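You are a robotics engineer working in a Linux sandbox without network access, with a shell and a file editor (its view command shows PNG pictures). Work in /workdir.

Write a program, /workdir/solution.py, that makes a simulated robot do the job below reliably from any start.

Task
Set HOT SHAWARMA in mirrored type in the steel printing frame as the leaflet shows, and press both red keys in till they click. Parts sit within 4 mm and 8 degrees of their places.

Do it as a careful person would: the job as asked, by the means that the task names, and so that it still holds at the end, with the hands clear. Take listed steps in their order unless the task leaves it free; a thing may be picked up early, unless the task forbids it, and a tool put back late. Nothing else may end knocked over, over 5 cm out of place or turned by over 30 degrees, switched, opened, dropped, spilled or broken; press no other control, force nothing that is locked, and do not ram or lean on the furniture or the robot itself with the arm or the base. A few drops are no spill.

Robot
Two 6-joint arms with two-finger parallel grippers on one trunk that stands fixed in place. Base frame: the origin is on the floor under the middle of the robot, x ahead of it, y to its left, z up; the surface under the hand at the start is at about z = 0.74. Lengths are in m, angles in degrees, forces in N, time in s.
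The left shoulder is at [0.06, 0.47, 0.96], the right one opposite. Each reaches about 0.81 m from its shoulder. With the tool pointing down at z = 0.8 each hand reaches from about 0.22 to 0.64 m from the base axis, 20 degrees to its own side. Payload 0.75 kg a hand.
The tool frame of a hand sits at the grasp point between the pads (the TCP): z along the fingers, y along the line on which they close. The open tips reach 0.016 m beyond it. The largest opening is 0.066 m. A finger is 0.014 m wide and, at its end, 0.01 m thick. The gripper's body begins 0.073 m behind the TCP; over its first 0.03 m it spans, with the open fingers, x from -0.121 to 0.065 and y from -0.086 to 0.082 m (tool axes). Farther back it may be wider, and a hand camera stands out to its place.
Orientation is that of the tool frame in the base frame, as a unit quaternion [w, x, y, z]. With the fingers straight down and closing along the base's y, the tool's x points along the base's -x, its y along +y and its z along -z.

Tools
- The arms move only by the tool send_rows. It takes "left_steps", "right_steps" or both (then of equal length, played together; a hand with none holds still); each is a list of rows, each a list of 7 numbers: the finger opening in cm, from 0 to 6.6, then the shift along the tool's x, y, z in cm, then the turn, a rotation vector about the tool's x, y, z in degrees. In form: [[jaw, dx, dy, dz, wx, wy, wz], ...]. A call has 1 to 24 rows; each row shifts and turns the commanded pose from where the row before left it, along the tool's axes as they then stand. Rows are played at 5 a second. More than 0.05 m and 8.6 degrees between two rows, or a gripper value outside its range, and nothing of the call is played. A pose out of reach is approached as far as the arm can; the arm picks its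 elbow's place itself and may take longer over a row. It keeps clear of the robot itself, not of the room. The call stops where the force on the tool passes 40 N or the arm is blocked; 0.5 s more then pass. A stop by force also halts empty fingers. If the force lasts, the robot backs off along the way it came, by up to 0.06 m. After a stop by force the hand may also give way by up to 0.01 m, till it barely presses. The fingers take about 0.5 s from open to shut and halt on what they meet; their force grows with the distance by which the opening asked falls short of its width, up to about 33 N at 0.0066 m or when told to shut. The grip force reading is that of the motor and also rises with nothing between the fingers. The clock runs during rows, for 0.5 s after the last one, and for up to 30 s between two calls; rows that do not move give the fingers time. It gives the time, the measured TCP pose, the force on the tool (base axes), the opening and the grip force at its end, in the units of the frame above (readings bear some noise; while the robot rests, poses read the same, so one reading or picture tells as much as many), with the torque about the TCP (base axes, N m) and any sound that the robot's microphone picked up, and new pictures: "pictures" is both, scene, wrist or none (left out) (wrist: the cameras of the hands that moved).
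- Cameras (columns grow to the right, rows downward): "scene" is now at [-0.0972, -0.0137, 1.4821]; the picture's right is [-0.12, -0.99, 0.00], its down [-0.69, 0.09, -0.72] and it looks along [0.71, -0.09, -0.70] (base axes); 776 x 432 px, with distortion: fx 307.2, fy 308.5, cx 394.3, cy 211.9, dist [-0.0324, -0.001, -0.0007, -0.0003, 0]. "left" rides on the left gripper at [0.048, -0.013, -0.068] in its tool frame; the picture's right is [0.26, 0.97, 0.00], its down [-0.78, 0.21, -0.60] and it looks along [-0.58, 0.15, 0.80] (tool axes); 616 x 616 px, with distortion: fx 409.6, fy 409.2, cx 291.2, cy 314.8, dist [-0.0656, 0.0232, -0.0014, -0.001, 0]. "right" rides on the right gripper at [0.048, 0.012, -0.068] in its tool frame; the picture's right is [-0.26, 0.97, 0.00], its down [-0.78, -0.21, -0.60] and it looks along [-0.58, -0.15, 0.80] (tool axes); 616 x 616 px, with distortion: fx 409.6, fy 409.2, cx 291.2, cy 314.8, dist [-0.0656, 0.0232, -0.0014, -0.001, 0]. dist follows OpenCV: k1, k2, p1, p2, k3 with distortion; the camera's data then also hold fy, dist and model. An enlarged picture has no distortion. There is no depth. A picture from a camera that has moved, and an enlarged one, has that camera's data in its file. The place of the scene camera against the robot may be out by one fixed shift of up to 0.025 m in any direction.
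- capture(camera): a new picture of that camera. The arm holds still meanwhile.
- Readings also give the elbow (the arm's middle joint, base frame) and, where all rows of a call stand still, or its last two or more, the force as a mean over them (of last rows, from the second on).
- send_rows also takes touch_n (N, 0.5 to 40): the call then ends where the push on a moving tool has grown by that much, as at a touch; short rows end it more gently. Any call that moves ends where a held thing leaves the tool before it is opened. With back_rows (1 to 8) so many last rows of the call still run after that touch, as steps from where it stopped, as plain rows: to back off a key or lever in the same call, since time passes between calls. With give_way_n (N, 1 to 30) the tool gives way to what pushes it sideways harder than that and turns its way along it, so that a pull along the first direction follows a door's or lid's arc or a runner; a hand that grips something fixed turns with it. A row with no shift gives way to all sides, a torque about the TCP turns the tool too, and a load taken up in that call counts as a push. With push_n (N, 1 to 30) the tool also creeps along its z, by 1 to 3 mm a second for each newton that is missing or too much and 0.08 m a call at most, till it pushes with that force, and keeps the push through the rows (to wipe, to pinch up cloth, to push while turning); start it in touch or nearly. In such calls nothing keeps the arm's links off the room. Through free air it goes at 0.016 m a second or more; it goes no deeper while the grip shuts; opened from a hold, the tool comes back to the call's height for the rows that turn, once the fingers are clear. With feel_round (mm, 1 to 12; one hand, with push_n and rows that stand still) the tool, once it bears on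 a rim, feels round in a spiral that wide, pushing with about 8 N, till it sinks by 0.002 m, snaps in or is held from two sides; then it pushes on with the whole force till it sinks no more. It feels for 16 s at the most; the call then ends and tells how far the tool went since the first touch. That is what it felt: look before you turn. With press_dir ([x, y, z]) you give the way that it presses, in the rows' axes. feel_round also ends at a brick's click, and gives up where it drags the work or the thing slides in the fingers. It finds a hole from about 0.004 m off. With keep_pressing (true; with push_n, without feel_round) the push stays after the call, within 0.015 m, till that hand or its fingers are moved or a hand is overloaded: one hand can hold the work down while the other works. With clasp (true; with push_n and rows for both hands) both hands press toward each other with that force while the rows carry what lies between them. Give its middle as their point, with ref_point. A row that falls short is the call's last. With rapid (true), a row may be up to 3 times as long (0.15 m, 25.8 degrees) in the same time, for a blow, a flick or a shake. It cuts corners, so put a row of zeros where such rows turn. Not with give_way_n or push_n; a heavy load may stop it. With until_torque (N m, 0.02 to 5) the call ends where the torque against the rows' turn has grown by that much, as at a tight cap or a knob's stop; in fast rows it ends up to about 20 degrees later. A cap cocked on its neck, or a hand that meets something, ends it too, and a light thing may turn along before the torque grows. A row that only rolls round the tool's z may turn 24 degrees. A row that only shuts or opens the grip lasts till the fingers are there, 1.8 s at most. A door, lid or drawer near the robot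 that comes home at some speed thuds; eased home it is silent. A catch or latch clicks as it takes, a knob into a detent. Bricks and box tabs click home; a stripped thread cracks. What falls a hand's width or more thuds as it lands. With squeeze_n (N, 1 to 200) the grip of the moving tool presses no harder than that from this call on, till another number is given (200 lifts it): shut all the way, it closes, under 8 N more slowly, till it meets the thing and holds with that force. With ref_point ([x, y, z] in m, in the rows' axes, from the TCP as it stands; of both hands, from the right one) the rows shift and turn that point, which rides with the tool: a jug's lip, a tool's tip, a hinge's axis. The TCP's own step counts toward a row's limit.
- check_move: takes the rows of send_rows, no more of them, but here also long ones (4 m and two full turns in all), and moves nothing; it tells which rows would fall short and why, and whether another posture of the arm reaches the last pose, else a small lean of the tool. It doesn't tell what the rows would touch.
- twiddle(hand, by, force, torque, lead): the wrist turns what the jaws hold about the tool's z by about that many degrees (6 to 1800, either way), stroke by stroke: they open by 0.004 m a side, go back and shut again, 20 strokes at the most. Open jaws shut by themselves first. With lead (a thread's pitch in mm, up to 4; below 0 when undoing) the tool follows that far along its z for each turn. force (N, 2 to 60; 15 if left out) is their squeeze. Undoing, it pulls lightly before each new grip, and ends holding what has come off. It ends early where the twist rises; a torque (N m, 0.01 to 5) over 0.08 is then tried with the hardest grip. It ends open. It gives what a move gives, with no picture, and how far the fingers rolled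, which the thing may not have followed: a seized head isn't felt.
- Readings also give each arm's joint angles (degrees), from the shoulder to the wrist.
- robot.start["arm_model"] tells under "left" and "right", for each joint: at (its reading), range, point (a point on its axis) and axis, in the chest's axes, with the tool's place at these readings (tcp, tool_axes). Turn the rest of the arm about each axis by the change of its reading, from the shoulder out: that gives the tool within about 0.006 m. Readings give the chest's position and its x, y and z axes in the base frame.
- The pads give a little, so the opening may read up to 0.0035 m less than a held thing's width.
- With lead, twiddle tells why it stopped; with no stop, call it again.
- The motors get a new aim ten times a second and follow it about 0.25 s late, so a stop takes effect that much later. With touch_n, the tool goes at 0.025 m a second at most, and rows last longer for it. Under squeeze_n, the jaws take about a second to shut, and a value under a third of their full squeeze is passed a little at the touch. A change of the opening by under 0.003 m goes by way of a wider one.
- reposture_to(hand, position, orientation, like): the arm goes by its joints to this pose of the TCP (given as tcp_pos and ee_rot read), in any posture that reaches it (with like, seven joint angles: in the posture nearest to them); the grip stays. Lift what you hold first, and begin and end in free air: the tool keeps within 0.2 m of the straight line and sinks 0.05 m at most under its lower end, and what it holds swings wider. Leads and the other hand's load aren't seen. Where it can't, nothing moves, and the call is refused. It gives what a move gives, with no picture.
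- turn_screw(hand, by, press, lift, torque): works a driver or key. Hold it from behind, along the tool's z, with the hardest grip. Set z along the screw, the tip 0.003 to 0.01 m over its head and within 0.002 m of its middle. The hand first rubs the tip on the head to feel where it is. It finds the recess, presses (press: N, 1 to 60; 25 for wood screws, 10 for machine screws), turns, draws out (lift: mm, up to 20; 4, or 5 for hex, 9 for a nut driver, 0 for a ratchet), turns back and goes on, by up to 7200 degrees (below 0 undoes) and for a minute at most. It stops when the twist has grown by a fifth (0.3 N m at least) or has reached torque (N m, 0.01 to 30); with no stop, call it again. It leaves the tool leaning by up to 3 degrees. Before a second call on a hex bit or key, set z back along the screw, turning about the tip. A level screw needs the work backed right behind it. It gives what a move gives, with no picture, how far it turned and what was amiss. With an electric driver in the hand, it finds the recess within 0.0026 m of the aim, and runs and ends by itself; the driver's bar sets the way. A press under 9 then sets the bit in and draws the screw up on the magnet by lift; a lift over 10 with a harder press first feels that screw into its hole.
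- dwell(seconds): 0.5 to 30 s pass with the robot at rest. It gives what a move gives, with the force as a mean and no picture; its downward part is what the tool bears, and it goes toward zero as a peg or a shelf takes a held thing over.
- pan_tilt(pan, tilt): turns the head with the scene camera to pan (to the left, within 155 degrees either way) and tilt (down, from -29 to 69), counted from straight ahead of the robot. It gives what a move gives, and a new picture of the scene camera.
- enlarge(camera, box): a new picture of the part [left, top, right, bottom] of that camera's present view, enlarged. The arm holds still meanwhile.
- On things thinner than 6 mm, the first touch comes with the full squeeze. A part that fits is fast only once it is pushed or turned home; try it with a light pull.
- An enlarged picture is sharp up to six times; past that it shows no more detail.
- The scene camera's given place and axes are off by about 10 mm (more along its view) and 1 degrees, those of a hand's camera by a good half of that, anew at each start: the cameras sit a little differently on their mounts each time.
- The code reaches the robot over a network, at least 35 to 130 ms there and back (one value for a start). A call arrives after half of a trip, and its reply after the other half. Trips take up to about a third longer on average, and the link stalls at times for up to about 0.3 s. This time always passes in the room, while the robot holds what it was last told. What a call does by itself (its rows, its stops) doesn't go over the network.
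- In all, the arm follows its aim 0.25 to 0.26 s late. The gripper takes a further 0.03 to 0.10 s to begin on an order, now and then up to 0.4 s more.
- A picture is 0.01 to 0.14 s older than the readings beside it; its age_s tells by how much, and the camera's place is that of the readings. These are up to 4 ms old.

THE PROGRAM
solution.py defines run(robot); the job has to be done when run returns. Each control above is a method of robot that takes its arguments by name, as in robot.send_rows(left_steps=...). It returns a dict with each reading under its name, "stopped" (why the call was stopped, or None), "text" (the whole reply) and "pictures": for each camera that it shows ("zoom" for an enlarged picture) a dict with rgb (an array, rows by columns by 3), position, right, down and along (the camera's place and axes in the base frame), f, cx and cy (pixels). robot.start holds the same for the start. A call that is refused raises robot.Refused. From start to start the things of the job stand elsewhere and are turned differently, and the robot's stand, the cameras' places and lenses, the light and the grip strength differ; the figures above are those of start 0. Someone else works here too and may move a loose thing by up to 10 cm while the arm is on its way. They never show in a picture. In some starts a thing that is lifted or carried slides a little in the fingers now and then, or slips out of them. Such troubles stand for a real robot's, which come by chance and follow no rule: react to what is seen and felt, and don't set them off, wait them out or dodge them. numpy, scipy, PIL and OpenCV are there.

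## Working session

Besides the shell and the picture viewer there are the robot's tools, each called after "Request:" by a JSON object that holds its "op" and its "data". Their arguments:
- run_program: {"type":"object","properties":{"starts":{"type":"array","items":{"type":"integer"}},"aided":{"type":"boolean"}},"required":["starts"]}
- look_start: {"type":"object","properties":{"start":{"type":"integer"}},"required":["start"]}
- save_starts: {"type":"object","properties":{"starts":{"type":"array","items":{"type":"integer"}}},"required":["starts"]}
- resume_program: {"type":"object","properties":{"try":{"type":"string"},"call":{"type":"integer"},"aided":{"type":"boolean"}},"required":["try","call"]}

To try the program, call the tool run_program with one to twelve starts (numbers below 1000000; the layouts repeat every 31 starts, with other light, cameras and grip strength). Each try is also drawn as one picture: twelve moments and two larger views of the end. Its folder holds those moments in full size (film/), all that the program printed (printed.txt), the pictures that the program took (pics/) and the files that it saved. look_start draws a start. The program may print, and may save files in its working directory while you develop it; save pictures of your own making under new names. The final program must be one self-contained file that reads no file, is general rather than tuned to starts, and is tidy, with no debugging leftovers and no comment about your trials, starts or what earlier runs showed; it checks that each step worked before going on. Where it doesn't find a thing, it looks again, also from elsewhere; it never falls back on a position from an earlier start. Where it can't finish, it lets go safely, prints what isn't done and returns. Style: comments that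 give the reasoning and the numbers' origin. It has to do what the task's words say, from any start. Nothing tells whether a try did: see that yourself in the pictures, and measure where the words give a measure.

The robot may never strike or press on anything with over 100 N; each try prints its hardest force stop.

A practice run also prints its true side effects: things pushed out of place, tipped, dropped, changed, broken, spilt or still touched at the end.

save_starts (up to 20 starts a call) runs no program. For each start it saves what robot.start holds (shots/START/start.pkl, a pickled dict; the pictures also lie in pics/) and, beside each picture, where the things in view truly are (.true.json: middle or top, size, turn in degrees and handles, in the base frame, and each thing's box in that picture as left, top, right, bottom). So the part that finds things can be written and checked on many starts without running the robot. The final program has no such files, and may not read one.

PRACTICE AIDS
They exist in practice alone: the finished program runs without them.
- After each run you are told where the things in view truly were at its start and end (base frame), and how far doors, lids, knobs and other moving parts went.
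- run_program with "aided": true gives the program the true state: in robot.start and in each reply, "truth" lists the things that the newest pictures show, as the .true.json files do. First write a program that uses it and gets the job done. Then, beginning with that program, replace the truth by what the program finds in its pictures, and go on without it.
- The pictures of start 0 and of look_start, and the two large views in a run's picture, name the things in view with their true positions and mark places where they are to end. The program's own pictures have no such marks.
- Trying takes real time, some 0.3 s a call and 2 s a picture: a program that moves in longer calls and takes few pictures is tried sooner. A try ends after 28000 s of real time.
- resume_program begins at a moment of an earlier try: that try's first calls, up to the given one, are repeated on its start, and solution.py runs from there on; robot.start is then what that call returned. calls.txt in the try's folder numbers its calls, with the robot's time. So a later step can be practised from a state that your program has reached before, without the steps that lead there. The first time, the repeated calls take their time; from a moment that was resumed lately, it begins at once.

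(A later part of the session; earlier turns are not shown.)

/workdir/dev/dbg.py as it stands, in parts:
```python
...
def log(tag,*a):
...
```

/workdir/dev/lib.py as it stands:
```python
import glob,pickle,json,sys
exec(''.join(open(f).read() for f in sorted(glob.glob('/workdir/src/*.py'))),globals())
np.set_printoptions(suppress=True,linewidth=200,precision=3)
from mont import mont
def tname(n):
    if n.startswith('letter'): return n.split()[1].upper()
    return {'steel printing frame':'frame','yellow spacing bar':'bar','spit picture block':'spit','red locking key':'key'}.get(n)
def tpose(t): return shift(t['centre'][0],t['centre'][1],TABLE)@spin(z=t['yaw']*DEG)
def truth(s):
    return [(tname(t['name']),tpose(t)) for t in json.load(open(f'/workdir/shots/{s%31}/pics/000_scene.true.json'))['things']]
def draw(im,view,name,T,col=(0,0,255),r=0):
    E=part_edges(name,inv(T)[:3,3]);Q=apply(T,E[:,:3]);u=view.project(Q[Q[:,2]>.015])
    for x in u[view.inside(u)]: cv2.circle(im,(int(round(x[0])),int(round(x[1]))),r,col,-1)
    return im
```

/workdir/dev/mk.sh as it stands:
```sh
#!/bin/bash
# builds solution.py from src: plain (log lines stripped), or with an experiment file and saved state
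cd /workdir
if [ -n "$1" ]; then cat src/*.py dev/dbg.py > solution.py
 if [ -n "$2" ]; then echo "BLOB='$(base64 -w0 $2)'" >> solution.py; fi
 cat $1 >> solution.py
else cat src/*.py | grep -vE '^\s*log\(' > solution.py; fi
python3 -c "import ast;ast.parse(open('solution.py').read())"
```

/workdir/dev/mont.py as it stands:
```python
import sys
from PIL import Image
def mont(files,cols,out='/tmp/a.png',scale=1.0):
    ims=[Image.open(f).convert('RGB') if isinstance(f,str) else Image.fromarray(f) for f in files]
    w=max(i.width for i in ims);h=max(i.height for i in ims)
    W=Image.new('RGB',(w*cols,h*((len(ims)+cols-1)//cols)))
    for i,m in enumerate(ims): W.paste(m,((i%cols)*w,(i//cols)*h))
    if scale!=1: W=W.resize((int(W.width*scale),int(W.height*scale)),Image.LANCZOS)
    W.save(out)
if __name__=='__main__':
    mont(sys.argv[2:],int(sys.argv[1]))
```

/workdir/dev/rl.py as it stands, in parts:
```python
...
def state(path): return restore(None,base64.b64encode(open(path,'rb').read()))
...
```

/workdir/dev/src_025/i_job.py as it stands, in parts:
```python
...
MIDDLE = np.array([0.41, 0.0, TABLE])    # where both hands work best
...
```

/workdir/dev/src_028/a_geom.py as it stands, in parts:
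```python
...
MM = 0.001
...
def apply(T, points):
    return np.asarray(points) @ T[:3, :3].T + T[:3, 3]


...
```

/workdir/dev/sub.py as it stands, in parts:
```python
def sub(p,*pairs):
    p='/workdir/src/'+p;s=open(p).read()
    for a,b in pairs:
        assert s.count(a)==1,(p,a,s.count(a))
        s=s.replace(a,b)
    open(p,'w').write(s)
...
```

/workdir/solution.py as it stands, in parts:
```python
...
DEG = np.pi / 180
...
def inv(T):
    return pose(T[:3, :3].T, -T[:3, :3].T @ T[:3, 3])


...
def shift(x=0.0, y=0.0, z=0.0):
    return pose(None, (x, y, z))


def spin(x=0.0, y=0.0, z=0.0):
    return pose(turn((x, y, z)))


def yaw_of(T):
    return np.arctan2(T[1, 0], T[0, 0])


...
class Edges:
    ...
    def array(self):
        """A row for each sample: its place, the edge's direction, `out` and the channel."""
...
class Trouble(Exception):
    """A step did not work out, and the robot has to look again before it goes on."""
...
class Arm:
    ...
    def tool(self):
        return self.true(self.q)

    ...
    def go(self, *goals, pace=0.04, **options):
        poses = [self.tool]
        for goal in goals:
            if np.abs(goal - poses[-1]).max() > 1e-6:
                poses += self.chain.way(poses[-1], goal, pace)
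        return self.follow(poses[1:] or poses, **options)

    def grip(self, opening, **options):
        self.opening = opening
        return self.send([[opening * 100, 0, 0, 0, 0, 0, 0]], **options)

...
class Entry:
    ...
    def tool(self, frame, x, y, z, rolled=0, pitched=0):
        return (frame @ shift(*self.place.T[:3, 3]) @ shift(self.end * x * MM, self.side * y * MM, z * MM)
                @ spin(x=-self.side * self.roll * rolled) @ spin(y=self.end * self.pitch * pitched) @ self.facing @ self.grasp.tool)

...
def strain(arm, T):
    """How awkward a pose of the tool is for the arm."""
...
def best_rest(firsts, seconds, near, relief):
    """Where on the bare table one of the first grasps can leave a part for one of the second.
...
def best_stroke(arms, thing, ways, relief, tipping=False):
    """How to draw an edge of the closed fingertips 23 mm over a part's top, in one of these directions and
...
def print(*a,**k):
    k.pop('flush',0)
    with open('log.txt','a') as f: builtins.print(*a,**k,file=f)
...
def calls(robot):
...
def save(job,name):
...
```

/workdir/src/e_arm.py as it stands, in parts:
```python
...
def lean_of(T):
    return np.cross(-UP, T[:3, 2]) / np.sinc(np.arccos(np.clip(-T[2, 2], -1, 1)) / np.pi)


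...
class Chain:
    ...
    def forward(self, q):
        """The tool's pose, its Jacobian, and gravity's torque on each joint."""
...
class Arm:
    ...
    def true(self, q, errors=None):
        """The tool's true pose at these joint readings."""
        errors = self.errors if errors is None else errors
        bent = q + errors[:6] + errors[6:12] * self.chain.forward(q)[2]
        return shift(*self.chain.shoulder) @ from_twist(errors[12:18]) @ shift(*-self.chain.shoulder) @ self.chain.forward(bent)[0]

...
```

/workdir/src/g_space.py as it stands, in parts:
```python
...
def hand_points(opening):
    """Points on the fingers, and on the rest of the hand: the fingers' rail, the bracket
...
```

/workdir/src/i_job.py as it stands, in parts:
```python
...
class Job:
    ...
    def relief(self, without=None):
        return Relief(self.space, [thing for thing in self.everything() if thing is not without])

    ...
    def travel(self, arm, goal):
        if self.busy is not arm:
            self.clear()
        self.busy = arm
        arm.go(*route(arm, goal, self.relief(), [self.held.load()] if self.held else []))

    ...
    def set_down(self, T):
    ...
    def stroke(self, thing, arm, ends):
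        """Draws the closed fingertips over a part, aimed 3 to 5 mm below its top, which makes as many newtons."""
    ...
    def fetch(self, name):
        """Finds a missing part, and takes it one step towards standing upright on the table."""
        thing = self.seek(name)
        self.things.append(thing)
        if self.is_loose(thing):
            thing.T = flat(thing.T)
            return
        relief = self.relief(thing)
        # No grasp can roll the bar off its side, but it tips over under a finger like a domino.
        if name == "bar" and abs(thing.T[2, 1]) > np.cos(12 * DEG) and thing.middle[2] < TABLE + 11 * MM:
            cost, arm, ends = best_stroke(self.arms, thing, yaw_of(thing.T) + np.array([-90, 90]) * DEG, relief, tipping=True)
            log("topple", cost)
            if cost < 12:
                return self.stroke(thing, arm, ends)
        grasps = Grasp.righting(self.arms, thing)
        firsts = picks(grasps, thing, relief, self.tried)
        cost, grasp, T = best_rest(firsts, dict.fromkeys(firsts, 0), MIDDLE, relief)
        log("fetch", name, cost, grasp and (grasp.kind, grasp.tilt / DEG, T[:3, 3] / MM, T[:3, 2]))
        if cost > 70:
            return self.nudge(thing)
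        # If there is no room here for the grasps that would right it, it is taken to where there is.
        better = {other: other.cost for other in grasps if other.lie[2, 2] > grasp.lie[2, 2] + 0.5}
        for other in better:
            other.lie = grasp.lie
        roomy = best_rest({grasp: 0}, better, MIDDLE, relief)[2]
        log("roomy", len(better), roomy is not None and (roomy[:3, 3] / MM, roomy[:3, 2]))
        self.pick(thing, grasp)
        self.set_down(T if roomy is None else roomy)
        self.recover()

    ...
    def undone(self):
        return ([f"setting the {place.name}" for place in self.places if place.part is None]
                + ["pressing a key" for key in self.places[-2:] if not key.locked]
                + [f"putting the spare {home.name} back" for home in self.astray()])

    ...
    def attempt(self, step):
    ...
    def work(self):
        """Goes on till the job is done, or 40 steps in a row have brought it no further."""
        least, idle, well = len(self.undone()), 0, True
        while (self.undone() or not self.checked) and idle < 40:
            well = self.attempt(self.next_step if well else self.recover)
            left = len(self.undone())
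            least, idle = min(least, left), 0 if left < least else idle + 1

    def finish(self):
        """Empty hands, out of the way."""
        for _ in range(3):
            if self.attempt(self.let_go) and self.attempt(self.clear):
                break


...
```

```bash
cd /workdir/dev; cat > /tmp/e.py <<'E'
from sub import *
sub('i_job.py',("        if cost > 70:\n","        if not grasp or cost - grasp.cost > 40:\n"))
E
PYTHONPATH=. python3 /tmp/e.py; cd ..; cat > dev/x17.py <<'E'
import sys
def run(robot):
    robot=calls(robot);t=time.time();seed=int(abs(robot.start['left_tcp_pos'][0])*1e4);rng=np.random.default_rng(seed)
    job=Job(robot);job.attempt(job.calibrate);save(job,'cal')
    job.places=job.places[:1];job.places[0].locked=True
    ins=Job.insert;n=[0]
    def insert(job,entry):
        n[0]+=1;arm=job.held.arm;g=job.held
        if n[0]<=4:
            # a drop near or on the frame
            T=job.frame.T@shift(rng.uniform(-.08,.08),rng.uniform(-.07,.07))@spin(z=rng.uniform(-.5,.5))@shift(z=.045)@inv(entry.place.T)@entry.tool(np.eye(4),0,0,0)
            if strain(arm,T)>8: n[0]-=1;return insert(job,entry)
            job.travel(arm,T);arm.go(arm.tool@spin(y=rng.uniform(-10,10)*DEG));arm.grip(.04);robot.dwell(seconds=1);job.held=None;job.slipped=True
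            print('DROP bar');raise Trouble('tumbled')
        if n[0]<=8:
            # stood on its side by a stroke
            job.set_down(best_rest({g:0},{g:0},MIDDLE,job.relief())[2]);thing=job.things[-1]
            cost,arm,ends=best_stroke(job.arms,thing,yaw_of(thing.T)+np.array([-90,90])*DEG,job.relief(thing),True)
            way=(ends[1]-ends[0])[:3,3];way/=np.linalg.norm(way);print('UPSET',cost)
            if cost<12: job.stroke(thing,arm,np.array([shift(*way*.003)@ends[0],shift(*way*-.002)@ends[1]]))
            return
        return ins(job,entry)
    Job.insert=insert
    job.work();job.finish();builtins.print('left',n,job.undone());print('time',time.time()-t)
E
sed -i 's/idle < 40/idle < 40/' src/i_job.py; dev/mk.sh dev/x17.py; sed -i 's/and idle < 40:/and idle < 60:/' solution.py
```

```text
(no output)
```

Request:
{"op": "run_program", "data": {"starts": [94,95,96,97], "aided": true}}

```text
start 94: the program ran to its end; ended at 1225 s after 836 calls; force stops 0; side effects: none; picture: runs/031_start94/film.png
truly, at the start (base frame, m): steel printing frame middle [0.324, -0.026, 0.749], turned -89.0 degrees; yellow spacing bar middle [0.352, -0.187, 0.746], turned 15.0 degrees; spit picture block middle [0.483, 0.144, 0.752], turned 68.0 degrees; letter h block middle [0.562, -0.23, 0.752], turned 47.0 degrees; letter o block middle [0.592, -0.01, 0.752], turned -59.0 degrees; letter t block middle [0.495, -0.166, 0.752], turned -5.0 degrees; spit picture block middle [0.283, 0.162, 0.752], turned -156.0 degrees; letter s block middle [0.424, 0.112, 0.752], turned -2.0 degrees; letter h block middle [0.538, 0.008, 0.752], turned -47.0 degrees; letter a block middle [0.566, 0.131, 0.752], turned -140.0 degrees; letter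 w block middle [0.414, -0.042, 0.752], turned 176.0 degrees; letter a block middle [0.57, -0.138, 0.752], turned -145.0 degrees; letter r block middle [0.632, 0.175, 0.752], turned -175.0 degrees; letter m block middle [0.475, 0.022, 0.752], turned -89.0 degrees; letter a block middle [0.373, 0.175, 0.752], turned 71.0 degrees; red locking key middle [0.416, 0.043, 0.75], turned -31.0 degrees
truly, at the end (base frame, m): steel printing frame middle [0.324, -0.026, 0.749], turned -89.0 degrees; yellow spacing bar middle [0.324, -0.027, 0.752], turned 91.0 degrees; spit picture block middle [0.483, 0.144, 0.752], turned 68.0 degrees; letter h block middle [0.562, -0.23, 0.752], turned 47.0 degrees; letter o block middle [0.592, -0.01, 0.752], turned -59.0 degrees; letter t block middle [0.495, -0.166, 0.752], turned -5.0 degrees; spit picture block middle [0.283, 0.162, 0.752], turned -156.0 degrees; letter s block middle [0.424, 0.112, 0.752], turned -2.0 degrees; letter h block middle [0.538, 0.008, 0.752], turned -47.0 degrees; letter a block middle [0.566, 0.131, 0.752], turned -140.0 degrees; letter w block middle [0.424, -0.038, 0.752], turned -177.0 degrees; letter a block middle [0.57, -0.138, 0.752], turned -145.0 degrees; letter r block middle [0.632, 0.175, 0.752], turned -175.0 degrees; letter m block middle [0.475, 0.022, 0.752], turned -89.0 degrees; letter a block middle [0.373, 0.175, 0.752], turned 71.0 degrees; red locking key middle [0.421, 0.044, 0.75], turned -21.0 degrees
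left [9] []

start 95: the program ran to its end; ended at 1355 s after 977 calls; force stops 0; side effects: none; picture: runs/031_start95/film.png
truly, at the start (base frame, m): steel printing frame middle [0.306, -0.186, 0.749], turned -84.0 degrees; yellow spacing bar middle [0.4, -0.358, 0.746], turned -156.0 degrees; spit picture block middle [0.42, -0.208, 0.752], turned -122.0 degrees; letter h block middle [0.43, -0.137, 0.752], turned 39.0 degrees; letter o block middle [0.409, -0.033, 0.752], turned -94.0 degrees; letter t block middle [0.553, -0.011, 0.752], turned -87.0 degrees; spit picture block middle [0.593, -0.109, 0.752], turned -69.0 degrees; letter s block middle [0.443, -0.283, 0.752], turned -105.0 degrees; letter h block middle [0.261, 0.081, 0.752], turned 163.0 degrees; letter a block middle [0.527, -0.124, 0.752], turned -21.0 degrees; letter w block middle [0.521, -0.066, 0.752], turned 99.0 degrees; letter a block middle [0.581, -0.177, 0.752], turned -83.0 degrees; letter r block middle [0.563, 0.108, 0.752], turned -30.0 degrees; letter m block middle [0.375, 0.021, 0.752], turned -12.0 degrees; letter a block middle [0.512, 0.033, 0.752], turned 60.0 degrees; red locking key middle [0.455, 0.092, 0.75], turned -175.0 degrees
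truly, at the end (base frame, m): steel printing frame middle [0.306, -0.186, 0.749], turned -84.0 degrees; spit picture block middle [0.42, -0.208, 0.752], turned -122.0 degrees; letter h block middle [0.43, -0.137, 0.752], turned 39.0 degrees; letter o block middle [0.409, -0.033, 0.752], turned -94.0 degrees; letter t block middle [0.553, -0.011, 0.752], turned -87.0 degrees; spit picture block middle [0.593, -0.109, 0.752], turned -69.0 degrees; letter s block middle [0.443, -0.283, 0.752], turned -105.0 degrees; letter h block middle [0.261, 0.081, 0.752], turned 163.0 degrees; letter a block middle [0.527, -0.124, 0.752], turned -21.0 degrees; letter w block middle [0.521, -0.066, 0.752], turned 99.0 degrees; letter a block middle [0.581, -0.177, 0.752], turned -83.0 degrees; letter r block middle [0.563, 0.108, 0.752], turned -30.0 degrees; letter m block middle [0.375, 0.021, 0.752], turned -12.0 degrees; letter a block middle [0.512, 0.033, 0.752], turned 60.0 degrees; red locking key middle [0.455, 0.092, 0.75], turned -175.0 degrees; red locking key middle [0.473, -0.111, 0.75], turned -19.0 degrees
left [1] ['setting the bar']

start 96: the program ran to its end; ended at 737 s after 490 calls; force stops 0; side effects: none; picture: runs/031_start96/film.png
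truly, at the start (base frame, m): steel printing frame middle [0.294, -0.147, 0.749], turned -87.0 degrees; yellow spacing bar middle [0.358, -0.318, 0.746], turned 1.0 degrees; spit picture block middle [0.608, -0.387, 0.752], turned 68.0 degrees; letter h block middle [0.429, -0.15, 0.752], turned 98.0 degrees; letter o block middle [0.591, 0.078, 0.752], turned 46.0 degrees; letter t block middle [0.38, -0.373, 0.752], turned -122.0 degrees; spit picture block middle [0.457, -0.086, 0.752], turned 38.0 degrees; letter s block middle [0.396, 0.059, 0.752], turned 177.0 degrees; letter h block middle [0.641, 0.139, 0.752], turned -30.0 degrees; letter a block middle [0.328, -0.004, 0.752], turned -99.0 degrees; letter w block middle [0.609, -0.133, 0.752], turned -154.0 degrees; letter a block middle [0.465, -0.26, 0.752], turned -137.0 degrees; letter r block middle [0.444, 0.032, 0.752], turned 94.0 degrees; letter m block middle [0.348, 0.098, 0.752], turned -27.0 degrees; letter a block middle [0.243, 0.098, 0.752], turned 30.0 degrees; red locking key middle [0.385, -0.237, 0.75], turned -3.0 degrees
truly, at the end (base frame, m): steel printing frame middle [0.294, -0.147, 0.749], turned -87.0 degrees; yellow spacing bar middle [0.226, -0.075, 0.746], turned 86.0 degrees; spit picture block middle [0.608, -0.387, 0.752], turned 68.0 degrees; letter h block middle [0.429, -0.15, 0.752], turned 98.0 degrees; letter o block middle [0.591, 0.078, 0.752], turned 46.0 degrees; letter t block middle [0.38, -0.373, 0.752], turned -122.0 degrees; spit picture block middle [0.457, -0.086, 0.752], turned 38.0 degrees; letter s block middle [0.396, 0.059, 0.752], turned 177.0 degrees; letter h block middle [0.641, 0.139, 0.752], turned -30.0 degrees; letter a block middle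 [0.328, -0.004, 0.752], turned -99.0 degrees; letter w block middle [0.609, -0.133, 0.752], turned -154.0 degrees; letter a block middle [0.465, -0.26, 0.752], turned -137.0 degrees; letter r block middle [0.444, 0.032, 0.752], turned 94.0 degrees; letter m block middle [0.348, 0.098, 0.752], turned -27.0 degrees; letter a block middle [0.243, 0.098, 0.752], turned 30.0 degrees; red locking key middle [0.385, -0.237, 0.75], turned -3.0 degrees
left [1] ['setting the bar']

start 97: the program ran to its end; ended at 894 s after 599 calls; force stops 1, the hardest at 40 N; side effects: none; picture: runs/031_start97/film.png
truly, at the start (base frame, m): steel printing frame middle [0.302, -0.081, 0.749], turned -106.0 degrees; yellow spacing bar middle [0.324, -0.243, 0.746], turned -10.0 degrees; spit picture block middle [0.598, -0.138, 0.752], turned -46.0 degrees; letter h block middle [0.449, -0.306, 0.752], turned -152.0 degrees; letter o block middle [0.559, 0.15, 0.752], turned -38.0 degrees; letter t block middle [0.412, -0.085, 0.752], turned -13.0 degrees; spit picture block middle [0.429, 0.004, 0.752], turned 64.0 degrees; letter s block middle [0.372, 0.11, 0.752], turned -180.0 degrees; letter h block middle [0.582, -0.287, 0.752], turned 82.0 degrees; letter a block middle [0.5, -0.052, 0.752], turned 172.0 degrees; letter w block middle [0.52, -0.109, 0.752], turned 99.0 degrees; letter a block middle [0.379, -0.339, 0.752], turned 44.0 degrees; letter r block middle [0.516, 0.031, 0.752], turned -98.0 degrees; letter m block middle [0.305, 0.154, 0.752], turned -73.0 degrees; letter a block middle [0.625, 0.088, 0.752], turned -53.0 degrees; red locking key middle [0.415, 0.138, 0.75], turned -165.0 degrees
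truly, at the end (base frame, m): 
left [9] []
```

```bash
cd /workdir; for s in 94 95 96 97; do echo == $s; grep -E "DROP|UPSET|topple|stroked|locate|fetch|Trouble: [^t]|Trouble: th|roomy [^0]|STOP|nudge|grip|miss" runs/031_start$s/log.txt | sed 's/np.float64//g; s/array//g; s/9999*/9/g;s/the force on the tool passed its limit//;s/(the readings.*measured one//' | cut -c1-110 | awk '{k=substr($0,1,16); if(c[k]++<7) print}'; done
```

```text
== 94
DROP bar
locate bar [399.    5.2 747.2] [-0.9 -0.  10. ] 2046 2003 10
nudge bar 10.6
stroked [0.8 3.5 0.1]
locate bar [398.8 -10.8 746.3] [-1.   0.1  9.9] 1981 1950 1
nudge bar 20.5
stroked [-3.8 -4.7  2.4]
locate bar [394.1   7.7 747.8] [1.7 0.3 9.8] 1706 1671 33
fetch bar 58.5 (('right', 0, (-1.0), 0, (0.0)), 14.98, ([ 410., -150.,  740.]), ([-0., -0.,  1.]))
nudge bar 23.6
stroked [-0.8 -8.6  3.1]
DROP bar
locate bar [337.2 -14.1 760. ] [ 9.6 -2.6 -0.9] 1951 1823 741
fetch bar 26.0 (('right', 0, (0.0), 0, (0.0)), 0.0, ([ 436., -170.,  748.]), ([-1.,  0., -0.]))
grip -4.7
Trouble: the fingers did not close squarely on the bar
locate bar [ 429.7 -170.   747.7] [10.  -0.1 -0.3] 2025 2013 1
topple 3.6
stroked [-1.9  0.4 -8. ]
locate bar [ 427.3 -170.7  746.6] [ 0.6  0.1 10. ] 2367 2327 11
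DROP bar
locate bar [300.3  38.5 770.9] [-3.3  5.1  7.9] 1632 1433 520
fetch bar 1.0 (('right', 0, (0.0), 0, (0.0)), 0.0, ([ 430., -170.,  740.]), ([0., 0., 1.]))
Trouble: the bar did not come down flat
locate bar [431.2 -97.  762.2] [ 0.7  1.6 -9.8] 2486 2462 137
fetch bar 0.9 (('right', 0, (0.0), 0, (0.0)), 0.0, ([ 450., -150.,  740.]), ([0., 0., 1.]))
DROP bar
nudge bar 3.0
stroked [ 8.2 -0.8  1.8]
UPSET 6.954858785204153
stroked [-3.   0.9 -5.2]
locate bar [ 420.4 -155.5  748.3] [-8.7  5.   0.3] 2214 2165 11
topple 2.5
stroked [ 2.1  1.1 -3.7]
locate bar [ 422.  -155.7  748.1] [ 8.7 -5.  -0. ] 2185 2151 3
topple 3.3
stroked [ 1.4  0.  -2.6]
UPSET 6.0659351333420055
stroked [-1.4  2.8 -6. ]
grip -4.5
Trouble: the fingers did not close squarely on the bar
locate bar [ 420.2 -155.3  748.5] [ 8.6 -5.2 -0.3] 2244 2177 12
topple 1.1
stroked [ 2.2  0.5 -1.7]
locate bar [ 420.1 -154.7  748. ] [-8.5  5.1  0.8] 2214 2135 18
topple 2.6
stroked [ 0.2  0.3 -2.7]
locate bar [ 420.8 -153.9  748.6] [-8.6  5.2  0. ] 2196 2142 9
topple 5.2
stroked [ 1.4  2.2 -1.2]
locate bar [ 421.6 -153.7  748.4] [-8.5  5.2  0.5] 2250 2181 15
topple 4.2
stroked [ 2.   1.7 -4.7]
locate bar [ 424.2 -151.1  746.9] [-0.3  0.2 10. ] 2422 2339 28
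UPSET 6.887942873980255
stroked [-2.  -0.3 -5.4]
locate bar [ 419.5 -156.5  748.4] [-8.6  5.1  0.3] 2224 2170 10
topple 4.1
stroked [ 2.1 -1.3 -4.9]
locate bar [ 422.4 -158.   746.6] [-0.6  0.3 10. ] 2343 2290 26
UPSET 3.538251594653075
stroked [-0.7 -0.7 -4.4]
locate bar [ 408.4 -169.6  745.7] [ -0.4   0.1 -10. ] 2339 2286 1
== 95
DROP bar
Trouble: no bar is to be seen
Trouble: no bar is to be seen
Trouble: no bar is to be seen
Trouble: no bar is to be seen
Trouble: no bar is to be seen
Trouble: no bar is to be seen
Trouble: no bar is to be seen
== 96
DROP bar
locate bar [222.8 -87.2 745.6] [ -0.7   0.1 -10. ] 2184 2132 4
miss [ 0.1  0.3 10.4] [0.1 0.4 1.6] [ 70.2  41.6  84.5  -0.   53.5 -18.7]
Trouble: the fingers do not get down beside the bar
locate bar [222.5 -87.2 746.3] [ 0.1  0.1 10. ] 2195 2145 7
miss [ 1.  -0.7 10.4] [0.  0.1 0.9] [ 70.1  41.4  84.9  -0.2  53.  -18.6]
Trouble: the fingers do not get down beside the bar
locate bar [222.7 -86.8 747.2] [-0.2  0.  10. ] 2222 2125 11
miss [-0.8  0.3 11.9] [-0.1  0.2  1.6] [ 71.6  47.8  71.8  -3.3  63.2 -21.7]
Trouble: the fingers do not get down beside the bar
locate bar [222.5 -87.2 746.9] [ -0.8  -0.  -10. ] 2235 2154 25
miss [-0.8 -1.4 10. ] [-0.1 -0.8  1. ] [ 70.3  41.4  84.9  -0.2  53.3 -18.1]
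Trouble: the fingers do not get down beside the bar
locate bar [222.6 -87.4 746.8] [ 0.5 -0.  10. ] 2231 2161 11
miss [ 0.7  1.1 11.3] [-1.   1.2  0.6] [ 71.5  47.7  72.1  -3.6  63.  -21.8]
Trouble: the fingers do not get down beside the bar
locate bar [222.7 -87.1 746.3] [ -0.3  -0.  -10. ] 2210 2150 13
miss [-0.7  2.6 13. ] [0.3 0.4 1.2] [ 71.7  47.3  72.6  -3.5  63.4 158.7]
Trouble: the fingers do not get down beside the bar
locate bar [222.7 -87.3 746.3] [ -0.  -0. -10.] 2200 2138 14
miss [-0.2  0.4 11.1] [-0.1  0.   1.5] [ 71.6  47.6  72.4  -3.5  62.9 -21.6]
Trouble: the fingers do not get down beside the bar
miss [ 2.   3.3 10.5] [ 0.1 -0.6  0.9] [ 70.2  41.7  84.3  -0.2  52.8 -18.7]
miss [-0.2 -0.1 10.2] [-0.1 -0.3  1.7] [ 70.3  41.5  84.7  -0.3  53.3 -18.5]
miss [-0.7 -0.9 11.9] [-1.3  3.5  3.1] [ 71.7  47.6  72.4  -3.4  62.9 158.6]
nudge bar 59.3
stroked [-7.4 -6.6  3.1]
locate bar [227.1 -82.1 745.8] [ -0.4   0.  -10. ] 2352 2263 18
miss [ 1.5  0.6 10.4] [-0.3  0.   1. ] [ 70.   42.4  82.9  -0.5  53.5 -18.6]
locate bar [227.5 -82.  746.1] [ 0.1  0.1 10. ] 2339 2251 15
miss [-0.3  0.3 10.4] [ 0.1 -0.1  0.9] [ 70.9  46.4  74.7  -3.3  61.4 -22.2]
locate bar [227.1 -82.3 745.7] [ -0.5   0.  -10. ] 2336 2230 33
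miss [-0.5 -0.7 10.1] [-0.7 -0.1  1.2] [ 70.   42.7  82.4  -0.1  54.7 -18.5]
locate bar [227.5 -82.  746.1] [ -0.8   0.  -10. ] 2356 2269 14
miss [ 1.8  0.3 12.1] [0.6 0.4 0.6] [ 70.8  47.1  73.3  -3.6  62.5 -21.9]
== 97
STOP stopped in row 1 (right hand):  at 40 N  [-2.1 -0.3  4.2] 1 0.0
DROP bar
locate bar [308.7 -52.9 756.2] [-9.9 -0.1  1.5] 1402 1370 764
fetch bar 1.0 (('left', 0, (0.0), 0, (0.0)), 14.98, ([410.,  70., 740.]), ([-0.,  0.,  1.]))
DROP bar
locate bar [385.3   6.1 767.1] [ 1.8 -0.7 -9.8] 1724 1574 750
fetch bar 5.8 (('left', 0, (1.0), 0, (0.0)), 14.98, ([390.,  70., 740.]), ([-0.,  0.,  1.]))
miss [-5.9 -2.2 26.7] [-1.2  1.7  2. ] [ 64.   38.3  97.9 -80.5  29.1 175.3]
Trouble: the fingers do not get down beside the bar
locate bar [374.5  -3.2 767.5] [ 3.5 -4.9  8. ] 1791 1643 816
fetch bar 34.2 (('right', 2, (-1.0), 1, (0.0)), 0.0, ([ 455.2, -207. ,  748. ]), ([-0.9, -0.5, -0. ]))
grip -12.0
Trouble: the fingers did not close squarely on the bar
locate bar [338.5 -13.  761.9] [ 0.8 -2.3  9.7] 1633 1567 510
fetch bar 0.6 (('left', 0, (1.0), 0, (0.0)), 0.0, ([390.,  70., 740.]), ([0., 0., 1.]))
DROP bar
locate bar [366.1  16.7 767.7] [-0.5 -0.8 10. ] 1667 1518 516
fetch bar 0.6 (('left', 0, (0.0), 0, (0.0)), 0.0, ([330.,  70., 740.]), ([0., 0., 1.]))
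DROP bar
locate bar [367.8  -6.4 765.7] [ 4.9 -3.3  8.1] 1569 1410 622
fetch bar 11.6 (('right', 2, (1.0), 0, (0.0)), 14.98, ([ 390., -210.,  740.]), ([-0., -0.,  1.]))
grip -5.2
Trouble: the fingers did not close squarely on the bar
locate bar [360.8   3.  766.8] [-9.3  3.5  0.5] 1580 1432 455
fetch bar 25.8 (('left', 0, (0.0), 0, (0.0)), 0.0, ([330.,  64., 748.]), ([ 0.,  1., -0.]))
locate bar [293.6  71.3 746.7] [ -0.  -10.    0.7] 1723 1667 7
topple 17.8
fetch bar 25.4 (('left', 0, (0.0), 0, (0.0)), 0.0, ([390.,  64., 748.]), ([ 0.,  1., -0.]))
locate bar [393.2  69.7 748.5] [ -0.1 -10.    0.6] 1893 1839 2
topple 6.0
stroked [ 0.2  2.3 -4.8]
UPSET 4.172691087164608
stroked [ 0.3 -2.  -2.9]
UPSET 2.326830881939345
stroked [-0.  -0.9 -5. ]
UPSET 2.1349949884173536
stroked [ 3.4 -5.1  4. ]
UPSET 4.5459918795126155
stroked [ 3.3 -6.   4.5]
```

```bash
cd /workdir/dev; grep -m3 plan ../runs/031_start96/log.txt; cat > t54.py <<'E'
from rl import *
import re
job=state('/workdir/runs/031_start96/cal.st');a=job.arms[0]
for l in list(open('/workdir/runs/031_start96/log.txt')):
    if l.startswith('miss'):
        q=np.array(l.split('[')[3].strip()[:-1].split(),float)*DEG
        for T in (a.chain.forward(q)[0],a.true(q)):
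            b=apply(T,hand_points(.028)[1]);m=b[:,0]<.175
            print((T[:3,3]/MM).round(),(lean_of(T)/DEG).round(),(b[m][b[m][:,2].argmin()]/MM).round(),end=' | ')
        print()
E
python3 t54.py | head -8; python3 mont.py 2 ../runs/031_start96/v008.jpg ../runs/031_start96/v007.jpg ../runs/031_start95/film/0[45]*.png
```

```text
plan bar 0.3 ('right', 0) 0.0 0 0.0 0.0 0.0
plan bar 45.8 ('right', 2) 1.0 1 0.0 0.0 [390. -90.]
plan bar 45.8 ('right', 0) 1.0 1 0.0 0.0 [390. -90.]
[225. -11. 768.] [ 0. -0.  0.] [138. -48. 841.] | [229. -22. 771.] [-0.  0.  0.] [161.  23. 844.] | 
[226. -12. 768.] [ 1. -0.  0.] [139. -49. 840.] | [230. -23. 771.] [ 0. -0.  0.] [141. -53. 844.] | 
[232.  14. 770.] [-4. -2.  0.] [141.  49. 838.] | [236.   4. 773.] [-4. -2.  0.] [148.  46. 841.] | 
[224. -12. 768.] [ 0. -0.  0.] [137. -48. 841.] | [228. -23. 771.] [-0.  0.  0.] [174.  21. 844.] | 
[233.  13. 770.] [-4. -2.  0.] [142.  48. 837.] | [237.   3. 772.] [-4. -2.  0.] [149.  44. 840.] | 
[230.  10. 771.] [-4. -2.  0.] [139.  46. 839.] | [234.   0. 774.] [-5. -2.  0.] [146.  43. 841.] | 
[232.  12. 769.] [-4. -2.  0.] [140.  47. 837.] | [236.   2. 772.] [-4. -2.  0.] [147.  44. 839.] | 
[227.  -8. 768.] [ 1. -1.  0.] [139. -46. 840.] | [230. -19. 771.] [ 1. -0.  0.] [141. -50. 843.] | 
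```

View /tmp/a.png

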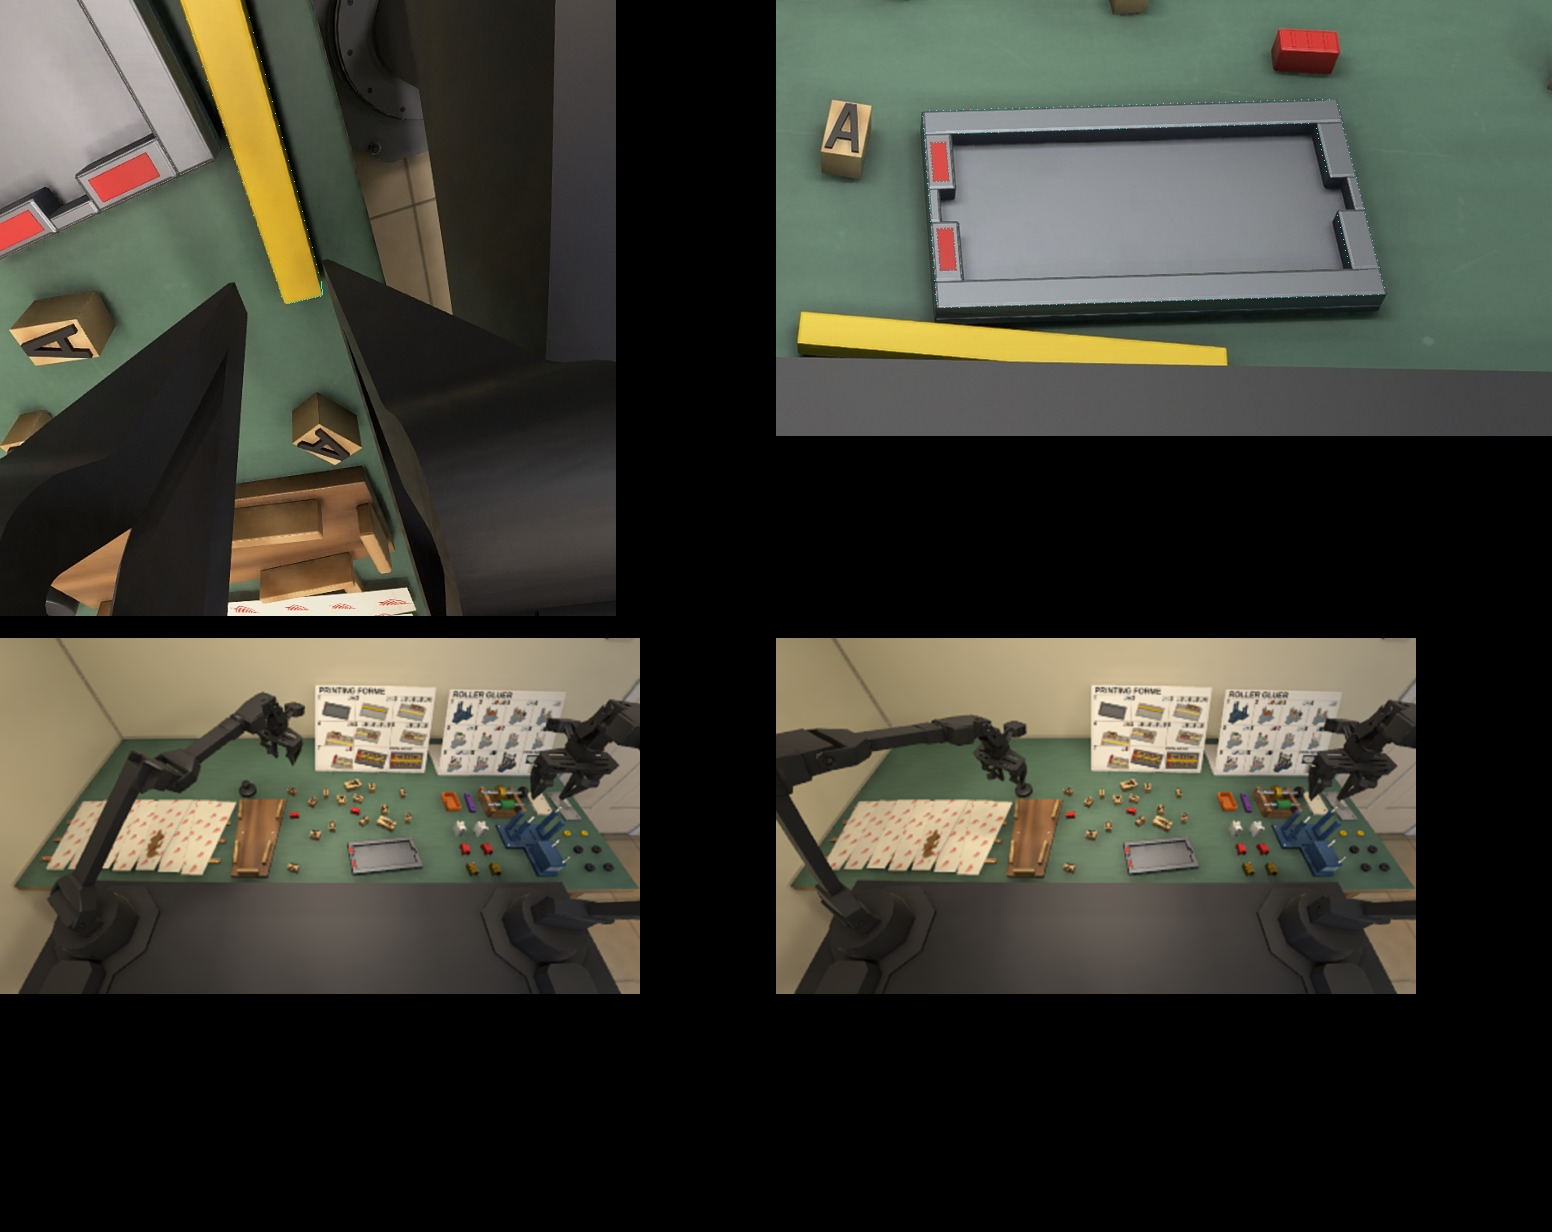

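```bash
cd /workdir; wc -l src/*; cat dev/mk.sh; grep -n "STAND" src/*
```

```text
    82 src/a_geom.py
   208 src/b_model.py
   195 src/c_view.py
   186 src/d_search.py
   247 src/e_arm.py
   100 src/f_calibrate.py
    99 src/g_space.py
   129 src/g_stray.py
   279 src/h_plan.py
   571 src/i_job.py
  2096 total
#!/bin/bash
# builds solution.py from src: plain (log lines stripped), or with an experiment file and saved state
cd /workdir
if [ -n "$1" ]; then cat src/*.py dev/dbg.py > solution.py
 if [ -n "$2" ]; then echo "BLOB='$(base64 -w0 $2)'" >> solution.py; fi
 cat $1 >> solution.py
else cat src/*.py | grep -vE '^\s*log\(' > solution.py; fi
python3 -c "import ast;ast.parse(open('solution.py').read())"
src/g_space.py:7:STAND_X, STAND_TOP = 0.17, 0.832    # front edge and top of the plate that carries the arms
src/g_space.py:76:        self.top[x < STAND_X] = STAND_TOP
```

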